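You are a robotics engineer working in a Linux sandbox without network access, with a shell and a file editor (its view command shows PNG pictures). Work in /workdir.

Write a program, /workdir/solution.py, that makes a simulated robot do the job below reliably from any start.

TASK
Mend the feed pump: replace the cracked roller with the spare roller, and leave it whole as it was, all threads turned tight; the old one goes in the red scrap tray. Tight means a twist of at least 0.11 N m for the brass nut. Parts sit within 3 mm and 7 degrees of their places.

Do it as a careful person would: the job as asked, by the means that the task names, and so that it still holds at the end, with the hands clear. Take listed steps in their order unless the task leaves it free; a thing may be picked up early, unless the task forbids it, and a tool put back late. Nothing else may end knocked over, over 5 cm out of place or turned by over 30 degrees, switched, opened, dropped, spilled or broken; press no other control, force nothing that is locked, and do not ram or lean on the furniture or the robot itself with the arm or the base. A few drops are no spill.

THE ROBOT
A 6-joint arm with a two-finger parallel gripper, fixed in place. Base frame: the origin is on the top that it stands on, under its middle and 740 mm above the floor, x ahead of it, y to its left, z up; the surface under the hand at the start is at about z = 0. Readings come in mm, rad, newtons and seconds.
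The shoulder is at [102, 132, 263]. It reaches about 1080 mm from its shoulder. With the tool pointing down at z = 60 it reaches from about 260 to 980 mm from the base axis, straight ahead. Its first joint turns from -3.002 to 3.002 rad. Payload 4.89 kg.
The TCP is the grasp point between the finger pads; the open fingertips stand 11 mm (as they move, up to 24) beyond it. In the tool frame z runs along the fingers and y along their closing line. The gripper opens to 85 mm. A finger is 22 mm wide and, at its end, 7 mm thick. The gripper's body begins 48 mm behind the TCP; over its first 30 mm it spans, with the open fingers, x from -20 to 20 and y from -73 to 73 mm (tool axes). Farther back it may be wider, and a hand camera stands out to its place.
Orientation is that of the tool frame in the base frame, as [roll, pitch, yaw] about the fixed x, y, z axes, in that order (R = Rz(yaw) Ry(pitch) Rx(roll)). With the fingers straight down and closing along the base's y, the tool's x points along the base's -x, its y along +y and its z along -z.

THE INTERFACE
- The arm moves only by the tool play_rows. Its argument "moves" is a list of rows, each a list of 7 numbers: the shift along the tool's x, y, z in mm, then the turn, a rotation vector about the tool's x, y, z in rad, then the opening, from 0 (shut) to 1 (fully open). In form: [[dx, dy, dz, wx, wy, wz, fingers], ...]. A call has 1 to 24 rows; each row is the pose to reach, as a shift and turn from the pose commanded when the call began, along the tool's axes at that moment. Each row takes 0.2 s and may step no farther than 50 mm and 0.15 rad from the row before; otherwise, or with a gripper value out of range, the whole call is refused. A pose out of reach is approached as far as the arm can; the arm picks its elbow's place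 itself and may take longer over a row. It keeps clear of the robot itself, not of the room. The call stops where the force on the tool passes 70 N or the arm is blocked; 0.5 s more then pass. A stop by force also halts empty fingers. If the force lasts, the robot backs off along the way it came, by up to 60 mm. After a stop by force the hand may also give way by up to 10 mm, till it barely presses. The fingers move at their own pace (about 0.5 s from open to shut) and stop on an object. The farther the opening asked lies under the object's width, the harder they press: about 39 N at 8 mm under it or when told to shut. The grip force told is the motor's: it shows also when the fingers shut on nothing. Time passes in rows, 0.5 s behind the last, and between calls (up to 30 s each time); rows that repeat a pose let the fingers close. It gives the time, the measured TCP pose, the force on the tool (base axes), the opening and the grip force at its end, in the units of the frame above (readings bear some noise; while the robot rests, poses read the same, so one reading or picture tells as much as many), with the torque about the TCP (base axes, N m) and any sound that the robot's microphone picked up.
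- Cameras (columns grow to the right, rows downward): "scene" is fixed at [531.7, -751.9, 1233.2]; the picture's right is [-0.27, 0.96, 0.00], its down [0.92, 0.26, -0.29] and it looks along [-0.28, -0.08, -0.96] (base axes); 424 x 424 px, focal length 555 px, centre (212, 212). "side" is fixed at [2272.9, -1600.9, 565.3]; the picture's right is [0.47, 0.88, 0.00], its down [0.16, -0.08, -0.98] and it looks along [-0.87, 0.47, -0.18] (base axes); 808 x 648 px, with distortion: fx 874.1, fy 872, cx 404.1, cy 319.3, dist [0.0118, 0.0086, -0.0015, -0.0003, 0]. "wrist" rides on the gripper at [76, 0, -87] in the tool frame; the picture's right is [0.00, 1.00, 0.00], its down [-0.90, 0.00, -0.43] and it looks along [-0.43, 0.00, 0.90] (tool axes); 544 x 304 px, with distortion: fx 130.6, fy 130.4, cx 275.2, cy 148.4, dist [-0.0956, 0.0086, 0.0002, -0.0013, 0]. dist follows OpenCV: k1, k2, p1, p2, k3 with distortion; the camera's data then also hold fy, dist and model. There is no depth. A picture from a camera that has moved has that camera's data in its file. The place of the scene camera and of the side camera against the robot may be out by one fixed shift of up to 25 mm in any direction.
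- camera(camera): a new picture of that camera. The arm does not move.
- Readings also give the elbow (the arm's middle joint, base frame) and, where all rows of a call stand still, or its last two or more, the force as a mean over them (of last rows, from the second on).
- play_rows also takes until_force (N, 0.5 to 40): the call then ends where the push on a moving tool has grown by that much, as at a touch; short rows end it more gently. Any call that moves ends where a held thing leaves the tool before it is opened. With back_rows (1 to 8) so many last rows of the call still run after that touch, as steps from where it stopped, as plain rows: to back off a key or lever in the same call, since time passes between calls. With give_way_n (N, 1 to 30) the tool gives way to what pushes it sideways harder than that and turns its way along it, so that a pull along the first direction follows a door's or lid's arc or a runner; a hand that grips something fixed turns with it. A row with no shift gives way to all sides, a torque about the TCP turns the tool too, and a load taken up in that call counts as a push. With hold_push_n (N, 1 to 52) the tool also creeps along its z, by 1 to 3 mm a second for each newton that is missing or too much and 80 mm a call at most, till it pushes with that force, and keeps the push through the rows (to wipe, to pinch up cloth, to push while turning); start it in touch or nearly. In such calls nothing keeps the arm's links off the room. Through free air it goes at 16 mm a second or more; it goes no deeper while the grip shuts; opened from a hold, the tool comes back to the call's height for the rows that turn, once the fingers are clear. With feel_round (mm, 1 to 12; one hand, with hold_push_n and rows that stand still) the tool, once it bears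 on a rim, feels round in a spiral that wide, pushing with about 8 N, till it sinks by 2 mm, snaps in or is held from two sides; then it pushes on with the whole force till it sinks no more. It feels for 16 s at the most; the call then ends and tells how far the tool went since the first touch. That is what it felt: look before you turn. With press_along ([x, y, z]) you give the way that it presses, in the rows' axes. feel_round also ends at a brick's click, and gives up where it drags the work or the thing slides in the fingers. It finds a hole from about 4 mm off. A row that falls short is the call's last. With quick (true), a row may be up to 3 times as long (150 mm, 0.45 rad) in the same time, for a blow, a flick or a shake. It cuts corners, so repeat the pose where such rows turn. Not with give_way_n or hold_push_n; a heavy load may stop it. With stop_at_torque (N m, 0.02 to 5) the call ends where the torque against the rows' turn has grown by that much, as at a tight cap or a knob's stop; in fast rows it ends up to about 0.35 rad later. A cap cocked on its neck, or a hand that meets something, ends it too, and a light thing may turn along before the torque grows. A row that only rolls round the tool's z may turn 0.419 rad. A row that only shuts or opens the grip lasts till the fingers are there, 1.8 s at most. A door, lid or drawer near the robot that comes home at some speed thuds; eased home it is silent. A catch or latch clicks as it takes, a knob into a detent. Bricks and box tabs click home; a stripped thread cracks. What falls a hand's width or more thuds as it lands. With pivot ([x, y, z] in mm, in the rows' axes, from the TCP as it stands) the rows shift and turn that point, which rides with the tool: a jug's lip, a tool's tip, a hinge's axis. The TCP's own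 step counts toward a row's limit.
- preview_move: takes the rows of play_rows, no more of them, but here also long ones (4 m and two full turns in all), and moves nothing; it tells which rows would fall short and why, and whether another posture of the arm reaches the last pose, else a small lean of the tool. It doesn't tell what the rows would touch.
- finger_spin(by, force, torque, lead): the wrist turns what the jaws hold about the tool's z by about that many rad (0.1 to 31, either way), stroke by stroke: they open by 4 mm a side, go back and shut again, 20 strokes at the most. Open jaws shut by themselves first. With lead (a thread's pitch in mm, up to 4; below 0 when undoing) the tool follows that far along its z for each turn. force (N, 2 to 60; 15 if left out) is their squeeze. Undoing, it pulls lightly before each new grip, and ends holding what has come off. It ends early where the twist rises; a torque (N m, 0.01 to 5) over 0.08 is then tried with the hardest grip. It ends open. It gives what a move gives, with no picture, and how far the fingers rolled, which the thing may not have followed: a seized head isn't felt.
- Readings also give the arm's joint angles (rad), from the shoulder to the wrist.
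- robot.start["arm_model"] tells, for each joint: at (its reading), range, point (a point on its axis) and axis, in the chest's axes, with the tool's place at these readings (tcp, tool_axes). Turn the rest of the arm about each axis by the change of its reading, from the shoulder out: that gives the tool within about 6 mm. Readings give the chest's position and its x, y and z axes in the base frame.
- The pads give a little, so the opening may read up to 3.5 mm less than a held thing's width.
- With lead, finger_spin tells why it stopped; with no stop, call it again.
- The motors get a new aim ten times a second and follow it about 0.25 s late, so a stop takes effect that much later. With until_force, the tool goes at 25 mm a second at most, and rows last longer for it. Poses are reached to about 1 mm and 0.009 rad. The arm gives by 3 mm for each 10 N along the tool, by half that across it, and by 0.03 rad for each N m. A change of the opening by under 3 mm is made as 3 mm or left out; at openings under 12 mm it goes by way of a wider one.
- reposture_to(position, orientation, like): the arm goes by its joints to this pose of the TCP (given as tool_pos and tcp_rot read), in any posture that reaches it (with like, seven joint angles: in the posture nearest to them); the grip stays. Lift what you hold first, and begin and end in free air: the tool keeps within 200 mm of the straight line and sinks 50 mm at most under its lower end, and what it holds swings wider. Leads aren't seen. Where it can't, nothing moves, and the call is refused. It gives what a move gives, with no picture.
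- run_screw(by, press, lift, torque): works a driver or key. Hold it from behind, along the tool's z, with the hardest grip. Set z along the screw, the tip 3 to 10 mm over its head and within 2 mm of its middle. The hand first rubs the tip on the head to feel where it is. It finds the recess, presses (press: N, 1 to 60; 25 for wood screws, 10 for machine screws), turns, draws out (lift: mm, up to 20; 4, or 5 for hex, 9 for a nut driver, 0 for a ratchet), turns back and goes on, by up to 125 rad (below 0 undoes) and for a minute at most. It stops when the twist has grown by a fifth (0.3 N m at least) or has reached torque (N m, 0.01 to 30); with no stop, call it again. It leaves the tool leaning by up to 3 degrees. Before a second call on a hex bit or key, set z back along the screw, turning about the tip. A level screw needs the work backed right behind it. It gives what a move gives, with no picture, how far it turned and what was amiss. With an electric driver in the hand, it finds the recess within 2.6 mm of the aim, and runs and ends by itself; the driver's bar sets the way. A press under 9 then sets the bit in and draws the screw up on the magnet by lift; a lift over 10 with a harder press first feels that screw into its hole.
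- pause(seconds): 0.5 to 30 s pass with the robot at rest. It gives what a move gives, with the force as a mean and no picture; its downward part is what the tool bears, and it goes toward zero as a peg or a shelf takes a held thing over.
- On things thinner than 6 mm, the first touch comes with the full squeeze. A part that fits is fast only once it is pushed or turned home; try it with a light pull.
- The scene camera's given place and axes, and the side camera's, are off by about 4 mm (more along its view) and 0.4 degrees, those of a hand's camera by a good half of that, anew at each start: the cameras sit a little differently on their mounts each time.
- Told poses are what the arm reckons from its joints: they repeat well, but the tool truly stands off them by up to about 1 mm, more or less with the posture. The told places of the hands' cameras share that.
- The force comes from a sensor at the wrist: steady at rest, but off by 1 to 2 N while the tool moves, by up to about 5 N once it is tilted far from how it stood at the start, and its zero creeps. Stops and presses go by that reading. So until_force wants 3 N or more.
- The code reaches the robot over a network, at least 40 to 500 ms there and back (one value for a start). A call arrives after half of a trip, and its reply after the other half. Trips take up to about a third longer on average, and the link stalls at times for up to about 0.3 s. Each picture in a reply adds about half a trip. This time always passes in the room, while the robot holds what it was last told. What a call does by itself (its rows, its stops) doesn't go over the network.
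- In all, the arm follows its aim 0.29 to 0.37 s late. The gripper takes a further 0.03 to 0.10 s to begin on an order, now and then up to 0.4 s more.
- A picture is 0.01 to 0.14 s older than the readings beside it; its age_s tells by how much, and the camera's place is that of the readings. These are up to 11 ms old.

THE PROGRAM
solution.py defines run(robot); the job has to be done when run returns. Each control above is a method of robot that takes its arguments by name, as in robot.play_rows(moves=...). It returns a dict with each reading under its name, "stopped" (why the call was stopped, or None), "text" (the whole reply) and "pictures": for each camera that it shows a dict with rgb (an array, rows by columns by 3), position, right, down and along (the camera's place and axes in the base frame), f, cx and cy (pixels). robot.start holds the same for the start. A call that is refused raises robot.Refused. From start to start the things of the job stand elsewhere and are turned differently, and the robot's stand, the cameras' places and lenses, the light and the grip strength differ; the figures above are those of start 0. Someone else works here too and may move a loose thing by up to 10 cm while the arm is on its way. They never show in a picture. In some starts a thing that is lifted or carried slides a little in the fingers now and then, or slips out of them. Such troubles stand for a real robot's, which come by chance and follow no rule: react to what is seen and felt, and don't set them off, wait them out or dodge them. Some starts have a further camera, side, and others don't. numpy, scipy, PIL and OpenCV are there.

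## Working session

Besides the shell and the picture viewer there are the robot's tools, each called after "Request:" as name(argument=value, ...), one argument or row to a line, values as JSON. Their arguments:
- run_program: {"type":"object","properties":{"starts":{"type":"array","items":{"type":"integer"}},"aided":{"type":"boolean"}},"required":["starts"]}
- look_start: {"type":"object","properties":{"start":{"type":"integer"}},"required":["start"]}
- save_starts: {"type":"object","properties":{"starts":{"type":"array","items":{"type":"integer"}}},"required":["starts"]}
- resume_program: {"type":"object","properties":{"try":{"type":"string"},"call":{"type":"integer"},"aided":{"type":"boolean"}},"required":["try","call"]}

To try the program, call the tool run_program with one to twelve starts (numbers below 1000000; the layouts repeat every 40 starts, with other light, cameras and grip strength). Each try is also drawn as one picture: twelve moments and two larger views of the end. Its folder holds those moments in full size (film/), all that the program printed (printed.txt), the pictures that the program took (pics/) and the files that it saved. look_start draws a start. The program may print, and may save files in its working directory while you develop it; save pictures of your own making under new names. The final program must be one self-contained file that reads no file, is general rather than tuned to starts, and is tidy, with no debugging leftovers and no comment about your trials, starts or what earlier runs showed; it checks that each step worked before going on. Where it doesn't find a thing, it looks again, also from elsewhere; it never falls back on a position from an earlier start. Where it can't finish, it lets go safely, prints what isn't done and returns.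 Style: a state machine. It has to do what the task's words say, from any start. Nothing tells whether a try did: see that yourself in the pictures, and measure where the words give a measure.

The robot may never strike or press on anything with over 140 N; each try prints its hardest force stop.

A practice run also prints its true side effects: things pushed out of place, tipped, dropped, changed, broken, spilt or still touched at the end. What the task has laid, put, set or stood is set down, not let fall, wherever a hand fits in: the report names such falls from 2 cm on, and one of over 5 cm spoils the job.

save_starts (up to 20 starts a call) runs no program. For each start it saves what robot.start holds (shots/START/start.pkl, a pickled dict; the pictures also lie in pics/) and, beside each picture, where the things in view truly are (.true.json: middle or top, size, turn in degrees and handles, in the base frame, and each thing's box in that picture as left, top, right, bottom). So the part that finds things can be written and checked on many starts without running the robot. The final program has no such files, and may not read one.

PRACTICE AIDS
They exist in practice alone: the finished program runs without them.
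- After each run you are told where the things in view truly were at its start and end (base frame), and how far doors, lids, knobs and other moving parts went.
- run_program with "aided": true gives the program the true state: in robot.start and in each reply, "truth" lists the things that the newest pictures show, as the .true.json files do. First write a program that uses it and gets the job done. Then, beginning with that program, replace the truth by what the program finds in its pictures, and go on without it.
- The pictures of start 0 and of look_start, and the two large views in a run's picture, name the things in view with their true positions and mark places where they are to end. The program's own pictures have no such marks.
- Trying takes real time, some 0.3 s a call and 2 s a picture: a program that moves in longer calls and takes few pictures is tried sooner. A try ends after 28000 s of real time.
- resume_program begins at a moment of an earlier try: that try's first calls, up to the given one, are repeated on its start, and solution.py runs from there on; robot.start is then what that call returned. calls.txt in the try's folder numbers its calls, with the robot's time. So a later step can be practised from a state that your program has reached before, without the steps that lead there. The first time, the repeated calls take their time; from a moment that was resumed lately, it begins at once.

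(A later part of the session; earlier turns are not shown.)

```bash
cd /workdir; ls; ls dev; cat dev/build.sh; cat /tmp/ed.py; cat dev/p1.py
```

```text
__pycache__
dev
pics
runs
shots
solution.py
start0
build.sh
cam.py
col.py
d.py
data.py
drop.py
e1.py
e2.py
e3.py
e4.py
e5.py
e6.py
ev.py
hooks.py
lib.py
logged.py
m.py
mont.py
motion.py
p1.py
p2.py
p3.py
pv.py
r.py
sim.py
t.py
v1.py
v2.py
v3.py
vision.py
cd /workdir
cat dev/p1.py dev/p2.py dev/p3.py > /tmp/final.py
if [ "$1" = final ]; then cp /tmp/final.py solution.py; else cat /tmp/final.py dev/logged.py dev/hooks.py $2 > solution.py; fi
python3 -m py_compile solution.py; python3 -m pyflakes /tmp/final.py 2>/dev/null; wc -l /tmp/final.py
def sub(f,a,b):
    f='/workdir/dev/'+f; s=open(f).read(); assert s.count(a)==1,(f,s.count(a),a); open(f,'w').write(s.replace(a,b))
"""Mend the feed pump: swap its cracked roller for the spare one.

The job is a state machine (Job). Parts are found in the wrist camera's pictures by fitting
their outlines, every way of the arm is checked against a model of the bench, and every contact
is made under a force limit. Lengths are in mm, angles in rad, forces in N, in the base frame.
"""
import contextlib
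import itertools
from collections import namedtuple
from enum import Enum

import cv2
import numpy as np
from scipy.optimize import least_squares
from scipy.spatial.transform import Rotation

UP = np.array([0.0, 0.0, 1.0])
QUARTER = np.pi / 2


class Trouble(Exception):
    """A step did not work out."""


class NoRoom(Trouble):
    """No pose or way is free for the arm."""


def wrap(angle, period=2 * np.pi):
    return (angle + period / 2) % period - period / 2


def ramp(value, low, high):
    return np.clip((value - low) / (high - low), 0, 1)


def about_z(angle):
    c, s = np.cos(angle), np.sin(angle)
    return np.array([[c, -s, 0], [s, c, 0], [0, 0, 1]])


def about_y(angle):
    c, s = np.cos(angle), np.sin(angle)
    return np.array([[c, 0, s], [0, 1, 0], [-s, 0, c]])


def level(point, z=0.0):
    return np.array([point[0], point[1], z])


def apart(a, b):
    return np.hypot(a[0] - b[0], a[1] - b[1])


def circle(count):
    angle = np.linspace(0, 2 * np.pi, count, endpoint=False)
    return np.column_stack([np.cos(angle), np.sin(angle), 0 * angle])


class Place(namedtuple("Place", "point yaw lying", defaults=(0.0, False))):
    """Where a thing is. One that lies on its side has its axis along the yaw."""

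    @property
    def axes(self):
        return about_z(self.yaw) @ about_y(QUARTER * self.lying)

    def to_base(self, points):
        return self.point + np.asarray(points, float) @ self.axes.T

    def to_own(self, points):
        return (points - self.point) @ self.axes


# ---------------------------------------------------------------------------- the pump's parts

Drum = namedtuple("Drum", "x y low high radius hole")

# A part is located by the middle of its first drum, by which it is gripped. rest and seat are
# that point's height on the mat and in the pump; the fingertips go down to tips above it.
# The shape repeats after a turn by symmetry (0: it is round) and has the radius spread.
Part = namedtuple("Part", "name colour drums symmetry rest seat tips spread opening")

THIRD = 2 * np.pi / 3
PINS = np.array([about_z(k * THIRD) @ [0, -23, 0] for k in range(3)])
ROLLER = Drum(0, 0, -10, 10, 9, 4.2)
RINGS = tuple(Drum(x, y, -8, -1, 7.5, 3.5) for x, y, _ in PINS)

COVER = Part("cover", "black", (Drum(0, 0, -7.5, 7.5, 12, 0),), 0, 78.5, 133.5, -4, 52, 42)
NUT = Part("brass nut", "brass", (Drum(0, 0, -6.5, 6.5, 11, 3.2),), 0, 6.5, 110.5, -4.3, 11, 32)
RETAINER = Part("retainer", "orange", (Drum(0, 0, -8, 8, 11, 3.5), *RINGS), THIRD, 8, 95, 1.5, 31, 32)
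CRACKED = Part("cracked roller", "brown", (ROLLER,), 0, 10, 77, -1, 9, 29)
SPARE = Part("spare roller", "white", (ROLLER,), 0, 10, 77, -4, 9, 29)

BODY_HALF, BODY_TOP = np.array([65.0, 60.0]), 54.0
HEAD_RADIUS, ROTOR_TOP, STUD_TOP, PITCH = 44.0, 67.0, 114.0, 1.0
# What stands up from the body, as (x, y, radius, top): rotor, stud, pins and the tube's track.
HEAD = ((0, 0, HEAD_RADIUS, ROTOR_TOP), (0, 0, 11, STUD_TOP + 3), *((x, y, 9, 94) for x, y, _ in PINS),
        *((x, y, 7, 88) for x, y, _ in 38 * circle(20)[:11]))
TRAY_RADIUS, TRAY_TOP, TRAY_FLOOR = 46.0, 22.0, 4.0


def rollers_on(pins):
    """The sound rollers on these pins of the rotor, as one shape to look for."""
    drums = tuple(ROLLER._replace(x=PINS[k, 0], y=PINS[k, 1]) for k in pins)
    return SPARE._replace(name="rotor", symmetry=2 * np.pi, drums=drums)


def outline(part, place, eye):
    """Edge points, their tangents and surface points that the eye sees, from the part's middle."""
    eye, radial = place.to_own(eye), circle(28)
    along = np.cross(UP, radial)
    edges, tangents, surface = [], [], []
    for drum in part.drums:
        centre = np.array([drum.x, drum.y, 0.0])
        rim = centre + drum.radius * radial
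        facing = ((eye - rim) * radial).sum(1) > 0
        for z, cap_seen in ((drum.high, eye[2] > drum.high), (drum.low, eye[2] < drum.low)):
            edges.append(rim[facing | cap_seen] + z * UP)
            tangents.append(along[facing | cap_seen])
            if cap_seen:
                surface.append(centre + (drum.radius + drum.hole) / 2 * radial[::2] + z * UP)
            if cap_seen and drum.hole:
                edges.append(centre + drum.hole * radial[::2] + z * UP)
                tangents.append(along[::2])
        flanks = facing != np.roll(facing, 1)
        for z in np.linspace(drum.low, drum.high, 7)[1:-1]:
            edges.append(rim[flanks] + z * UP)
            tangents.append(np.tile(UP, (flanks.sum(), 1)))
            if place.lying:
                surface.append(rim[np.roll(facing, 3) & np.roll(facing, -3)][::2] + z * UP)
    edges, tangents, surface = np.vstack(edges), np.vstack(tangents), np.vstack(surface)
    seen, back = in_sight(part, edges, eye), place.axes.T
    return edges[seen] @ back, tangents[seen] @ back, surface[in_sight(part, surface, eye)] @ back


def in_sight(part, points, eye):
    """Which points no other drum of the part hides."""
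    sight = (eye - points) / np.linalg.norm(eye - points, axis=1)[:, None]
    trail = points + np.arange(0, 30, 2.0)[:, None, None] * sight
    hidden = np.zeros(len(points), bool)
    for drum in part.drums:
        away = np.hypot(trail[..., 0] - drum.x, trail[..., 1] - drum.y) - drum.radius
        hidden |= (away[0] > 0.5) & ((away < -0.5) & (trail[..., 2] < drum.high)).any(0)
    return ~hidden


# ---------------------------------------------------------------------------- pictures

MAT_TINT = np.array([-0.20, 0.14])  # log(red / green) and log(blue / green) of the mat
NO_CORRECTION = np.zeros(6)


class Camera:
    """Where a picture was taken from; mount (a shift and a turn) corrects the told place."""

    def __init__(self, picture, mount):
        told = np.column_stack([picture["right"], picture["down"], picture["along"]])
        self.axes = told @ Rotation.from_rotvec(mount[3:]).as_matrix()
        self.eye = picture["position"] + told @ mount[:3]
        self.focal = np.array([picture["f"], picture.get("fy", picture["f"])])
        self.centre = np.array([picture["cx"], picture["cy"]])
        self.distortion = picture.get("dist", np.zeros(5))

    def project(self, points):
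        x, y, z = np.moveaxis((points - self.eye) @ self.axes, -1, 0)
        z = np.maximum(z, 0.2 * np.hypot(x, y) + 1e-6)
        x, y = x / z, y / z
        k1, k2, p1, p2, k3 = self.distortion
        r2 = x * x + y * y
        gain = 1 + r2 * (k1 + r2 * (k2 + r2 * k3))
        bent = [x * gain + 2 * p1 * x * y + p2 * (r2 + 2 * x * x),
                y * gain + p1 * (r2 + 2 * y * y) + 2 * p2 * x * y]
        return np.stack(bent, -1) * self.focal + self.centre

    def normals(self, points, tangents):
        step = self.project(points + 0.1 * tangents) - self.project(points)
        return step[:, ::-1] * [1, -1] / (np.linalg.norm(step, axis=1)[:, None] + 1e-9)


def lookup(image, pixels):
    rows = pixels.reshape(-1, pixels.shape[-2], 2).astype(np.float32)
    return cv2.remap(image, rows, None, cv2.INTER_LINEAR).reshape(pixels.shape[:-1] + image.shape[2:])


class View(Camera):
    """A picture with its edges, and its colours balanced against the mat."""

    ZOOM = 2

    def __init__(self, picture, mount=NO_CORRECTION):
        super().__init__(picture, mount)
        self.picture = picture
        rgb = cv2.GaussianBlur(picture["rgb"].astype(np.float32), (0, 0), 0.6)
        logs = np.log(rgb + 6)
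        tint, light = logs[..., ::2] - logs[..., 1:2], logs.mean(2)
        mat_tint, mat_light = MAT_TINT, np.percentile(light, 80)
        for spread in (0.16, 0.08, 0.06):
            mat = (np.linalg.norm(tint - mat_tint, axis=2) < spread) & (light > np.median(light))
            if mat.sum() > 200:
                mat_tint, mat_light = np.median(tint[mat], axis=0), np.median(light[mat])
        self.tint, self.light = tint - mat_tint + MAT_TINT, light - mat_light
        fine = cv2.resize(rgb, None, fx=self.ZOOM, fy=self.ZOOM, interpolation=cv2.INTER_CUBIC)
        du, dv = (cv2.Scharr(fine, -1, *order) * self.ZOOM / 32 for order in ((1, 0), (0, 1)))
        self.slopes = np.dstack([(du * du - dv * dv).mean(2), 2 * (du * dv).mean(2)])

    def likeness(self, colour):
        """For each pixel, from 0 to 1, how well it has this colour."""
        red, blue = self.tint[..., 0], self.tint[..., 1]
        strength, hue = np.hypot(red, blue), np.degrees(np.arctan2(blue, red))

        def hued(middle, width, least):
            return ramp(abs(wrap(hue - middle, 360)), width, width / 2) * ramp(strength, least / 2, least)

        return {
            "mat": lambda: hued(140, 36, 0.16),
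            "teal": lambda: hued(183, 30, 0.14) * ramp(self.light, 0.0, -0.15),
            "red": lambda: hued(0, 26, 0.6),
            "brass": lambda: hued(-75, 22, 0.45),
            "orange": lambda: hued(-41, 28, 0.36),
            "brown": lambda: hued(-45, 34, 0.24),
            "white": lambda: ramp(strength, 0.22, 0.1) * ramp(self.light, -0.9, 0.2),
            "black": lambda: ramp(strength, 0.22, 0.1) * ramp(self.light, -0.35, -0.7),
        }[colour]().astype(np.float32)

    def colour_at(self, colour, points):
        return lookup(self.likeness(colour), self.project(points))

    def edge(self, pixels, normals):
        """Strength of the edges that run across the normals."""
        slopes = lookup(self.slopes, (pixels + 0.5) * self.ZOOM - 0.5)
        u, v = normals[:, 0], normals[:, 1]
        return np.sqrt(np.maximum(slopes[..., 0] * (u * u - v * v) + slopes[..., 1] * 2 * u * v, 0))


# ---------------------------------------------------------------------------- finding things

LEVEL, PLUMB = np.eye(3)[:2], np.eye(3)[2:]


class Sighting(namedtuple("Sighting", "place edge colour")):
    """A fitted place, and how far the picture bears out the outline and the colour there."""

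    score = property(lambda self: self.edge * self.colour)
    sure = property(lambda self: self.edge > 0.16 and self.score > 0.12)


def match(view, part, guess, reach, swing=0.0, ways=LEVEL):
    """Fit the part within reach (along ways) and swing (in yaw) of a guess."""
    likeness = view.likeness(part.colour)
    steps = np.arange(-reach, reach + 0.5)
    points = guess.point + np.array(list(itertools.product(steps, repeat=len(ways))))[:, None] @ ways
    trials = []
    for yaw in guess.yaw + np.linspace(-swing, swing, 2 * int(np.ceil(swing / 0.1)) + 1):
        edges, tangents, surface = outline(part, guess._replace(yaw=yaw), view.eye)
        strength = view.edge(view.project(points + edges), view.normals(guess.point + edges, tangents))
        score = (strength / (strength + 6)).mean(1)
        score += 0.5 * lookup(likeness, view.project(points + surface)).mean(1)
        trials.append((score.max(), guess._replace(point=points[score.argmax(), 0], yaw=yaw)))
    place, edge = refine(view, part, max(trials, key=lambda trial: trial[0])[1], ways, swing > 0)
    surface = place.point + outline(part, place, view.eye)[2]
    return Sighting(place, edge, lookup(likeness, view.project(surface)).mean())


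def refine(view, part, place, ways, turning):
    """Draw the part's outline onto the nearest edges; also tells how much of it they bear out."""
    span, lever = np.linspace(-1.5, 1.5, 31), 20.0
    for _ in range(4):
        edges, tangents, _ = outline(part, place, view.eye)
        points = place.point + edges
        pixels, normals = view.project(points), view.normals(points, tangents)
        profile = view.edge(pixels + span[:, None, None] * normals, normals)
        miss, strength = span[profile.argmax(0)], profile.max(0)
        weight = strength / (strength + 8) * (abs(miss) < span[-1]) / (1 + (miss / 0.6) ** 2)
        motions = [*ways, np.cross(UP, edges) / lever * turning]
        effect = np.array([((view.project(points + m) - pixels) * normals).sum(1) for m in motions])
        step = np.linalg.solve(effect * weight @ effect.T + 0.05 * np.eye(len(effect)), effect * weight @ miss)
        place = place._replace(point=place.point + step[:-1] @ ways, yaw=place.yaw + step[-1] / lever)
    return place, weight.mean()


def match_loose(view, part, point, floor, reach):
    """Fit a part that rests on a floor, turned in any way, upright or on its side."""
    seen = [match(view, part, Place(level(point, floor + part.rest)), reach, part.symmetry / 2)]
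    if part.spread == part.drums[0].radius:
        lying = match(view, part, Place(level(point, floor + part.spread), 0.0, True), reach, QUARTER)
        seen.append(lying._replace(edge=0.9 * lying.edge))
    return max(seen, key=lambda sighting: sighting.score)


def grid(frame, half, z, step):
    """Points of a level plane round a place, as the rows and columns of a map."""
    x, y = np.meshgrid(*(np.arange(-size, size + step / 2, step) for size in half))
    return Place(level(frame.point, z), frame.yaw).to_base(np.dstack([x, y, 0 * x]))


def mean_within(image, radius):
    size = 2 * int(round(radius)) + 1
    disc = cv2.getStructuringElement(cv2.MORPH_ELLIPSE, (size, size)).astype(np.float32)
    return cv2.filter2D(image, -1, disc / disc.sum())


def peaks(score, points, distance, least):
    """Score and point wherever a map's score is the highest within a distance; best first."""
    top = (score >= cv2.dilate(score, np.ones((distance, distance)))) & (score > least)
    return sorted(zip(score[top], points[top]), key=lambda peak: -peak[0])


def blobs(view, colour, points, radius, ring):
    """For each point of a map, how well a disc stands out in the colour from a ring (radii in cells)."""
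    disc, size = mean_within(view.colour_at(colour, points), radius), int(ring)
    rim = cv2.circle(np.zeros((2 * size + 1, 2 * size + 1), np.uint8), (size, size), size, 1)
    return disc - (cv2.dilate(disc, rim) + cv2.filter2D(disc, -1, rim / rim.sum())) / 2


def spot_pump(view):
    """Rough places of a teal body with mat round it, anywhere in the arm's reach; best first."""
    points = grid(Place(np.zeros(3)), (1000, 1000), BODY_TOP, 5)
    score = blobs(view, "teal", points, 16, 34) * mean_within(view.colour_at("mat", points), 34)
    return [point for _, point in peaks(score, points, 41, 0.02)]


def fit_pump(view, guess):
    """The place of the pump's teal top near a guess, or None."""
    sizes, trials = [tuple(2 * (BODY_HALF + rim).astype(int) + 1) for rim in (0, 8)], []
    for yaw in guess.yaw + np.arange(-0.7, 0.7, 0.015):
        points = grid(guess._replace(yaw=yaw), BODY_HALF + 30, BODY_TOP, 1)
        teal = view.colour_at("teal", points)
        inside, with_rim = (cv2.boxFilter(teal, -1, size, normalize=False, borderType=cv2.BORDER_CONSTANT)
                            for size in sizes)
        score = (2 * inside - with_rim) / np.prod(sizes[0])
        trials.append((score.max(), Place(level(points.reshape(-1, 3)[score.argmax()]), yaw)))
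    score, place = max(trials, key=lambda trial: trial[0])
    return place if score > 0.12 else None


def spot_tray(view, near, reach):
    points = grid(Place(near), (reach, reach), (TRAY_TOP + TRAY_FLOOR) / 2, 2)
    for _, point in peaks(blobs(view, "red", points, 24, 52), points, 41, 0.25):
        return level(point)
    raise Trouble("the scrap tray is not to be seen")


def solve_mount(sightings, height):
    """The wrist camera's mount from pictures of one point of known height: (picture, pixel, point)."""
    def misses(values):
        mount, point = values[:6], values[6:]
        seen = [(Camera(picture, mount).project(point) - pixel) / 0.25 for picture, pixel, _ in sightings]
        return np.concatenate([*seen, mount[:3] / 3.0, mount[3:] / 0.006, [(point[2] - height) / 0.6]])

    start = np.append(NO_CORRECTION, np.mean([point for _, _, point in sightings], axis=0))
    result = least_squares(misses, start, loss="soft_l1", x_scale="jac")
    return result.x[:6], 0.25 * np.median(abs(result.fun[:2 * len(sightings)]))
```

```bash
cd /workdir; cat dev/p2.py
```

```text
# ---------------------------------------------------------------------------- the arm

SHOULDER = np.array([60.0, 0.0, 263.0])
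UPPER_ARM, FOREARM, WRIST_OFFSET, STRETCH = 425.0, 392.0, 133.7, 806.0
FULL_OPENING, TIP, CAMERA_SIDE, WRIST_ROLL = 85.0, 24.0, 76.0, 2.8

TURNS, RIGHTING_TILT = sorted(np.linspace(-np.pi, np.pi, 24, endpoint=False), key=abs), 0.6


def axes(yaw, tilt):
    """The tool's axes. The yaw points to the camera's side; a tilt swings the fingers that way."""
    return about_z(yaw) @ np.diag([1, -1, -1]) @ about_y(tilt)


def bearing(point):
    return np.arctan2(point[1] - SHOULDER[1], point[0] - SHOULDER[0])


def heading(point):
    """Angle of the arm's first joint when its wrist stands over the point."""
    return bearing(point) - np.arcsin(min(1.0, WRIST_OFFSET / apart(point, SHOULDER)))


def tool_pose(point, yaw, tilt=0.0):
    """A pose (x, y, z, yaw, tilt) whose yaw is counted from the middle of the wrist's range."""
    middle = heading(point) + np.pi
    return np.array([*point, middle + wrap(yaw - middle), tilt])


def raised(pose, by):
    return pose + [0, 0, by, 0, 0]


def at_height(pose, z):
    return raised(pose, z - pose[2])


def line(start, end, step):
    count = max(np.linalg.norm(end[:3] - start[:3]) / step, np.linalg.norm(end[3:] - start[3:]) / 0.12, 1)
    return list(np.linspace(start, end, int(np.ceil(count)) + 1)[1:])


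def hand_spheres(pose, opening):
    """Spheres (x, y, z, radius) that cover the camera, the gripper and its fingers."""
    spheres = [[CAMERA_SIDE, 0, -95, 24], [50, 0, -105, 20], [0, 0, -65, 22]]
    for side in (-1, 1):
        spheres += [[x, side * (opening / 2 + 4), z, 6] for x in (-6, 6) for z in (18, 6, -6)]
        spheres += [[0, side * (opening / 2 + 14), -22, 17], [0, side * (opening / 4 + 36), -42, 19],
                    [0, side * 52, -64, 22]]
    spheres = np.array(spheres, float)
    return np.column_stack([pose[:3] + spheres[:, :3] @ axes(*pose[3:]).T, spheres[:, 3]])


def arm_spheres(pose):
    """Spheres that cover the forearm and the wrist; None where the arm does not reach."""
    camera_side, _, fingers = axes(*pose[3:]).T
    hand = pose[:3] - 242 * fingers
    side = about_z(heading(hand))[:, 1]
    link = np.cross(side, fingers) / np.linalg.norm(np.cross(side, fingers))
    wrist, shoulder = hand + 100 * link, SHOULDER + (WRIST_OFFSET - 127) * side
    knuckle = wrist - 127 * side
    span = np.linalg.norm(knuckle - shoulder)
    if not 250 < span < STRETCH or link @ camera_side < np.cos(WRIST_ROLL + 0.1):
        return None
    way, along = (knuckle - shoulder) / span, (span ** 2 + UPPER_ARM ** 2 - FOREARM ** 2) / (2 * span)
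    elbow = shoulder + along * way + np.sqrt(UPPER_ARM ** 2 - along ** 2) * np.cross(way, side)
    limbs = ((elbow, knuckle, 16), (knuckle - 20 * side, wrist + 20 * side, 6),
             (wrist + 20 * link, hand, 5), (hand, pose[:3] - 85 * fingers, 7))
    centres = np.vstack([np.linspace(*limb) for limb in limbs])
    return np.column_stack([centres, np.full(len(centres), 41.0)])


class Arm:
    """Turns poses in the base frame into the robot's relative rows."""

    def __init__(self, robot):
        self.robot, self.reading = robot, robot.start
        self.opening = min(self.width, FULL_OPENING)
        self.unloaded, self.heard = 0.0, ""
        self.adopt_reading()

    position = property(lambda self: np.array(self.reading["tool_pos"], float))
    rotation = property(lambda self: Rotation.from_euler("xyz", self.reading["tcp_rot"]).as_matrix())
    width = property(lambda self: self.reading["width"])
    roll = property(lambda self: self.reading["joint angles"][-1])
    push = property(lambda self: self.reading.get("mean force", self.reading["force"])[2] - self.unloaded)

    def adopt_reading(self):
        """Take the measured pose for the commanded one."""
        side, fingers = np.cross(UP, self.rotation[:, 1]), self.rotation[:, 2]
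        self.pose = tool_pose(self.position, np.arctan2(side[1], side[0]), np.arctan2(fingers @ side, -fingers[2]))
        self.aim = self.position, self.rotation

    def aim_at(self, pose):
        self.pose, self.aim = pose, (pose[:3], axes(*pose[3:]))

    def send(self, rows, **options):
        """Play rows; tells why the robot stopped early, or None."""
        moves = [[*map(float, row), self.opening / FULL_OPENING] for row in rows]
        self.reading = self.robot.play_rows(moves=moves, **options)
        self.heard += self.reading.get("heard", "")
        return self.reading["stopped"]

    def follow(self, poses, **options):
        for first in range(0, len(poses), 24):
            batch, (origin, tool) = poses[first:first + 24], self.aim
            rows = [[*(pose[:3] - origin) @ tool, *Rotation.from_matrix(tool.T @ axes(*pose[3:])).as_rotvec()]
                    for pose in batch]
            stopped = self.send(rows, **options)
            if stopped:
                self.adopt_reading()
                return stopped
            self.aim_at(batch[-1])
        return None

    def move(self, goal, step=40.0):
        """Go straight through free air."""
        for _ in range(2):
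            stopped = self.follow(line(self.pose, goal, step))
            if stopped:
                raise Trouble(f"the arm stopped on its way ({stopped})")
            if np.linalg.norm(self.position - goal[:3]) < 5:
                return
            self.adopt_reading()
        raise Trouble("the arm fell short of its goal")

    def align(self, goal):
        """Come down onto a pose, always the same way round, until the joints' play is cancelled."""
        across = np.append(about_z(heading(goal)) @ [0, 3.0, 0], [0.02, 0])
        path = [raised(goal + across, 8), raised(goal, 8), raised(goal, 8), raised(goal, 4), goal, goal]
        for _ in range(4):
            stopped = self.follow(line(self.pose, path[0], 30) + path[1:])
            if stopped:
                raise Trouble(f"the arm stopped on its way ({stopped})")
            lean = Rotation.from_matrix(axes(*goal[3:]).T @ self.rotation).magnitude()
            if apart(self.position, goal) < 0.5 and lean < 0.008:
                break
            self.adopt_reading()
        self.unloaded += self.push

    def lower(self, z, force, step=2.0):
        """Go down to a height; tells whether something was touched before that."""
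        goal = at_height(self.pose, z)
        stopped = self.follow(line(self.pose, goal, step), until_force=force)
        if stopped and "force" not in stopped:
            raise Trouble(f"the arm stopped on its way down ({stopped})")
        if stopped:
            self.aim_at(at_height(goal, self.position[2]))
        return bool(stopped)

    def press(self, force):
        """Push down with a force for a while."""
        self.send([[0] * 6] * 15, hold_push_n=force)
        self.adopt_reading()

    def tug(self):
        """Whether what the fingers hold is fast."""
        pose = self.pose
        self.follow([raised(pose, 5)] * 4)
        fast = self.push < -2
        self.follow([pose] * 3)
        return fast

    def grip(self, opening):
        self.opening = opening
        self.send([[0] * 6] * 2)
        return self.width

    def roll_to(self, roll, pitch=0.0, **options):
        """Roll the wrist (up: clockwise from above), following a thread of this pitch."""
        before, angle = self.roll, roll - self.roll
        stroke = np.array([0, 0, angle * pitch / (2 * np.pi), 0, 0, angle])
        rows = list(np.linspace(0, stroke, int(abs(angle) / 0.4) + 2)[1:])
        stopped = self.send(rows + rows[-1:], **options)
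        done = stroke * (np.clip((self.roll - before) / angle, 0, 1) if stopped else 1)
        self.aim_at(self.pose - [0, 0, done[2], done[5], 0])
        return stopped

    def tighten(self, torque):
        """Spin a nut down; tells whether it stood still under the torque."""
        self.reading = self.robot.finger_spin(by=8, force=25, torque=torque, lead=PITCH)
        self.opening = self.width
        self.adopt_reading()
        return "torque" in (self.reading["stopped"] or "") and abs(self.reading["fingers rolled"]) < 0.6


# ---------------------------------------------------------------------------- the bench

class Grasp(namedtuple("Grasp", "part offset turn tilt")):
    """How a part sits in the hand: its middle in the tool's axes, its yaw against the tool's,
    and the tilt at which it is to be set down."""

    def pose(self, point, yaw):
        """The pose, with this yaw of the tool, that puts the part upright at a point."""
        return tool_pose(point - axes(yaw, self.tilt) @ self.offset, yaw, self.tilt)

    def place(self, pose):
        return Place(pose[:3] + axes(*pose[3:]) @ self.offset, pose[3] + self.turn)

    def spheres(self, pose):
        foot = self.place(pose).point - (self.part.rest - 9) * UP
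        return np.column_stack([foot + (self.part.spread - 9) * circle(12), np.full(12, 9.0)])


def grasp_of(part, place, yaw, tilt):
    """A grasp of the part at its place, and the pose in which it is made. A lying part is taken
    with the hand leaning one way and set down with it leaning the other way, so it tips upright."""
    if place.lying:
        grasp = Grasp(part, np.array([0, 0, TIP - 2]), 0.0, tilt)
        return grasp._replace(tilt=RIGHTING_TILT), grasp.pose(place.point, yaw)
    pad, height = [-6 * np.sign(tilt), 0, TIP], part.tips + 5 * abs(np.sin(tilt))
    grasp = Grasp(part, pad - height * UP @ axes(yaw, tilt), place.yaw - yaw, tilt)
    return grasp, grasp.pose(place.point, yaw)


def to_box(points, low, high):
    return np.linalg.norm(np.maximum(np.maximum(low - points, points - high), 0), axis=1)


def to_drums(points, drums):
    """Distance to the nearest of some standing drums (x, y, radius, top)."""
    x, y, radius, top = np.reshape(drums, (-1, 4)).T[..., None]
    beside, above = apart(points.T, (x, y)) - radius, points[:, 2] - top
    return np.hypot(np.maximum(beside, 0), np.maximum(above, 0)).min(0, initial=np.inf)


def to_sheet(points, left, right, start, end):
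    """Distance to a sheet that runs along x, and from start to end in y and z."""
    way, offset = np.subtract(end, start), points[:, 1:] - start
    across = offset - np.clip(offset @ way / (way @ way), 0, 1)[:, None] * way
    return np.hypot(np.linalg.norm(across, axis=1), points[:, 0] - np.clip(points[:, 0], left, right))


class Bench:
    """What stands in the arm's way. The frame has the pump at its origin, the scrap tray
    towards x and the standing cards towards y."""

    ROOMY = 12.0

    def __init__(self, pump):
        self.frame = self.pump = pump
        self.tray, self.card_foot = None, 0.0
        self.fitted, self.loose = {COVER, NUT, RETAINER, CRACKED}, {}

    facing = property(lambda self: self.frame.yaw + QUARTER)

    def measure_card(self, view):
        """The pump's card hides the mat from its foot on."""
        strip = grid(Place(self.frame.to_base([-230, 25, 0]), self.frame.yaw), (100, 45), 0, 1)
        self.card_foot = (np.median(view.colour_at("mat", strip), axis=1) > 0.4).sum() - 20.0

    def in_tray(self, point):
        return apart(point, self.tray) < TRAY_RADIUS

    def floor(self, point):
        """Height of what a loose part rests on there."""
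        if apart(point, self.pump.point) < HEAD_RADIUS - 8:
            return ROTOR_TOP
        if (abs(self.pump.to_own(point)[:2]) < BODY_HALF).all():
            return BODY_TOP
        return TRAY_FLOOR if self.in_tray(point) else 0.0

    def distance(self, points, ignore=None):
        """How far the points are from the cards, the wall, the pump, the tray and the loose parts."""
        own, at_pump, foot = self.frame.to_own(points), self.pump.to_own(points), self.card_foot
        drums = [(*place.point[:2], part.spread, place.point[2] + 10)
                 for part, place in self.loose.items() if part is not ignore]
        if self.tray is not None and ignore is not CRACKED:
            drums.append((*self.tray[:2], TRAY_RADIUS + 18, TRAY_TOP))
        if COVER in self.fitted:
            drums.append((*self.pump.point[:2], COVER.spread, COVER.seat + 8))
        return np.min([to_sheet(own, -520, -60, (foot - 4, 0), (foot + 148, 264)),
                       to_sheet(own, -520, -60, (foot + 148, 264), (foot + 170, 264)),
                       to_sheet(own, -45, 378, (100, 0), (139, 264)),
                       to_sheet(own, -45, 378, (139, 264), (296, 0)),
                       to_box(own, [435, -70, 0], [700, 300, 265]),
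                       own[:, 0] + 525,
                       to_box(at_pump, [*-BODY_HALF, 0], [*BODY_HALF, BODY_TOP]),
                       to_box(at_pump, [-50, -76, 0], [50, 0, 42]),
                       to_drums(at_pump, HEAD), to_drums(points, drums)], axis=0)

    def gaps(self, poses, opening, grasp=None, ignore=None):
        """For each pose, the least gap between the bench and the robot with what it holds.
        The arm's shape is known less well than the hand's, so its gaps count half."""
        def gap(pose):
            arm = arm_spheres(pose)
            if arm is None:
                return -100.0
            spheres = np.vstack([arm, hand_spheres(pose, opening)] + ([grasp.spheres(pose)] if grasp else []))
            each = self.distance(spheres[:, :3], ignore) - spheres[:, 3]
            return min(each[:len(arm)].min() / 2, each[len(arm):].min())

        return np.array([gap(pose) for pose in poses])

    def best(self, options, room):
        """The first option that is roomy, else the roomiest one that is free at all."""
        tried = [(0.0, None)]
        for option in options:
            tried.append((room(option), option))
            if tried[-1][0] >= self.ROOMY:
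                break
        choice = max(tried, key=lambda trial: trial[0])[1]
        if choice is None:
            raise NoRoom("there is no room for the arm")
        return choice

    def route(self, start, goal, opening, grasp):
        """Corners of a free way: up, across and down. What is held stays as low as it can."""
        def ends(pose):
            return [pose] + [at_height(pose, z) for z in (70, 120, 185, 240, 300, 340) if z > pose[2] + 10]

        def crossings(a, b):
            """Straight, round the front of the pump, with the hand's turn first or last, or by a step."""
            x, y, _ = self.frame.to_own((a + b)[:3] / 2)
            front = np.append(self.frame.to_base([x, min(y, -130), max(a[2], b[2])]), (a + b)[3:] / 2)
            steps = line(a, b, 25)[:-1] if grasp and abs(a[2] - b[2]) > 30 else []
            return ([], [front], [np.append(a[:3], b[3:])], [np.append(b[:3], a[3:])],
                    *([at_height(pose, a[2]), at_height(pose, b[2])] for pose in steps))

        def effort(corners):
            points = np.array(corners)[:, :3]
            heights = (points[1:, 2] + points[:-1, 2]) / 2 - min(start[2], goal[2])
            return np.linalg.norm(np.diff(points, axis=0), axis=1) @ (1 + heights / 25 * bool(grasp)) + len(points)

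        def room(corners):
            """Near its ends a way may be as tight as they are."""
            poses = np.array([pose for a, b in zip(corners, corners[1:]) for pose in line(a, b, 16)])
            near = [gap + 0.3 * np.linalg.norm((poses - end)[:, :3], axis=1) for end, gap in zip((start, goal), tight)]
            allowance = np.clip(self.ROOMY + 1 - np.minimum(*near), 0, 25)
            return (self.gaps(poses, opening, grasp) + allowance).min()

        tight = self.gaps([start, goal], opening, grasp)
        ways = [[start, a, *via, b, goal] for a in ends(start) for b in ends(goal) for via in crossings(a, b)]
        way = self.best(sorted(ways, key=effort), room)
        return [b for a, b in zip(way, way[1:]) if b is not a]

    def viewpoint(self, point, height, opening, grasp):
        """A pose from which the wrist camera looks as straight down on a point as may be."""
        poses = [tool_pose(point + about_z(self.facing) @ [-back, 0, height + rise], self.facing)
                 for back in (CAMERA_SIDE, 40, 0, -40, -80, -140) for rise in (0, 40, 100)]
        return self.best(poses, lambda pose: self.gaps([pose], opening, grasp)[0])

    def plan_grasp(self, part, place):
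        """Yaw and tilt of the hand for a loose part: upright and square to the bench if possible."""
        def room(option):
            pose = grasp_of(part, place, *option)[1]
            return self.gaps([pose, raised(pose, 20), raised(pose, 45)], part.opening, ignore=part).min() + 4

        if place.lying:
            by_sides = [(turn, tilt) for tilt in (-0.6, -0.5, -0.4, -0.2, 0, 0.2, 0.4) for turn in (0, np.pi)]
            by_ends = [(turn, tilt) for tilt in (0, 0.2, -0.2, 0.4, -0.4) for turn in (QUARTER, -QUARTER)]
            return self.best([(place.yaw + turn, tilt) for turn, tilt in by_sides + by_ends], room)
        usual = self.facing + (wrap(place.yaw - self.pump.yaw, part.symmetry) if part.symmetry else 0)
        options = [(usual + turn, side * tilt) for tilt in (0.2, 0.35, 0.5) for turn in TURNS for side in (1, -1)]
        return self.best([(usual + turn, 0) for turn in TURNS] + options, room)

    def plan_parking(self, grasp, near):
        """A pose that puts the held part on the mat, near a point and well away from the rest."""
        part = grasp.part
        others = [(place.point, other.spread + 40 * (COVER in (part, other))) for other, place in self.loose.items()]
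        others += [(self.tray, TRAY_RADIUS + 40 * (part is COVER)), (self.pump.point, 85)]

        def drawback(point):
            crowding = sum(max(0, size + part.spread + 45 - apart(point, other)) for other, size in others)
            astray = abs(apart(point, near) - 300 * (part is COVER))
            return 5 * crowding + astray + 1.5 * apart(point, SHOULDER)

        def room(option):
            poses = [option, raised(option, 45), raised(option, 130)]
            upright = grasp_of(part, grasp.place(option), self.facing, 0)[1]
            return min(*self.gaps(poses, part.opening, grasp), *self.gaps([upright], part.opening))

        spots = grid(Place(self.frame.to_base([0, -120, 0]), self.frame.yaw), (320, 80), part.rest, 20)
        spots = sorted(spots.reshape(-1, 3), key=drawback)
        turns = (0.6, -0.6, 1.2, -1.2, 2.4, -2.4) if grasp.tilt else (0,)
        return self.best((grasp.pose(spot, self.facing + turn) for spot in spots for turn in turns), room)

    def plan_scrapping(self, grasp):
        """A pose that puts the held part in the tray; the hand may lean away from the cards."""
        spot = self.tray + about_z(self.frame.yaw) @ [-10, -14, TRAY_FLOOR + grasp.part.rest]
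        poses = [grasp._replace(tilt=tilt).pose(spot, self.facing) for tilt in np.arange(0, 0.36, 0.05)]
        return self.best(poses, lambda pose: self.gaps([pose], grasp.part.opening, ignore=CRACKED)[0])

    def likely_spots(self, view, part, hand):
        """Where on the mat, in the tray or on the pump the picture shows the part's colour; best first."""
        def free(point):
            x, y, _ = self.frame.to_own(point)
            sight = np.linspace(point, view.eye, 40)[1:-4]
            past_hand = np.linalg.norm(sight[:, None] - hand[2:, :3], axis=2) > hand[2:, 3]
            known = any(apart(point, place.point) < other.spread + 6 for other, place in self.loose.items())
            return (y < (self.card_foot + 15 if x < -60 else 95) and not known and past_hand.all()
                    and self.distance(sight, CRACKED).min() > 0)

        drum, found = part.drums[0], []
        radii, height = (drum.radius / 2, (part.spread + drum.radius) / 2 + 3), part.rest + drum.high / 2
        mat = grid(Place(self.frame.to_base([0, -95, 0]), self.frame.yaw), (410, 195), height, 2)
        ground = mean_within(view.colour_at("mat", mat) + view.colour_at("red", mat), 14)
        for points, weight in ((mat, ground), (grid(self.pump, BODY_HALF, BODY_TOP + 6 + height, 2), 0.6)):
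            found += peaks(blobs(view, part.colour, points, *radii) * weight, points, 15, 0.05)
        return [point for _, point in sorted(found, key=lambda peak: -peak[0]) if free(point)]
```

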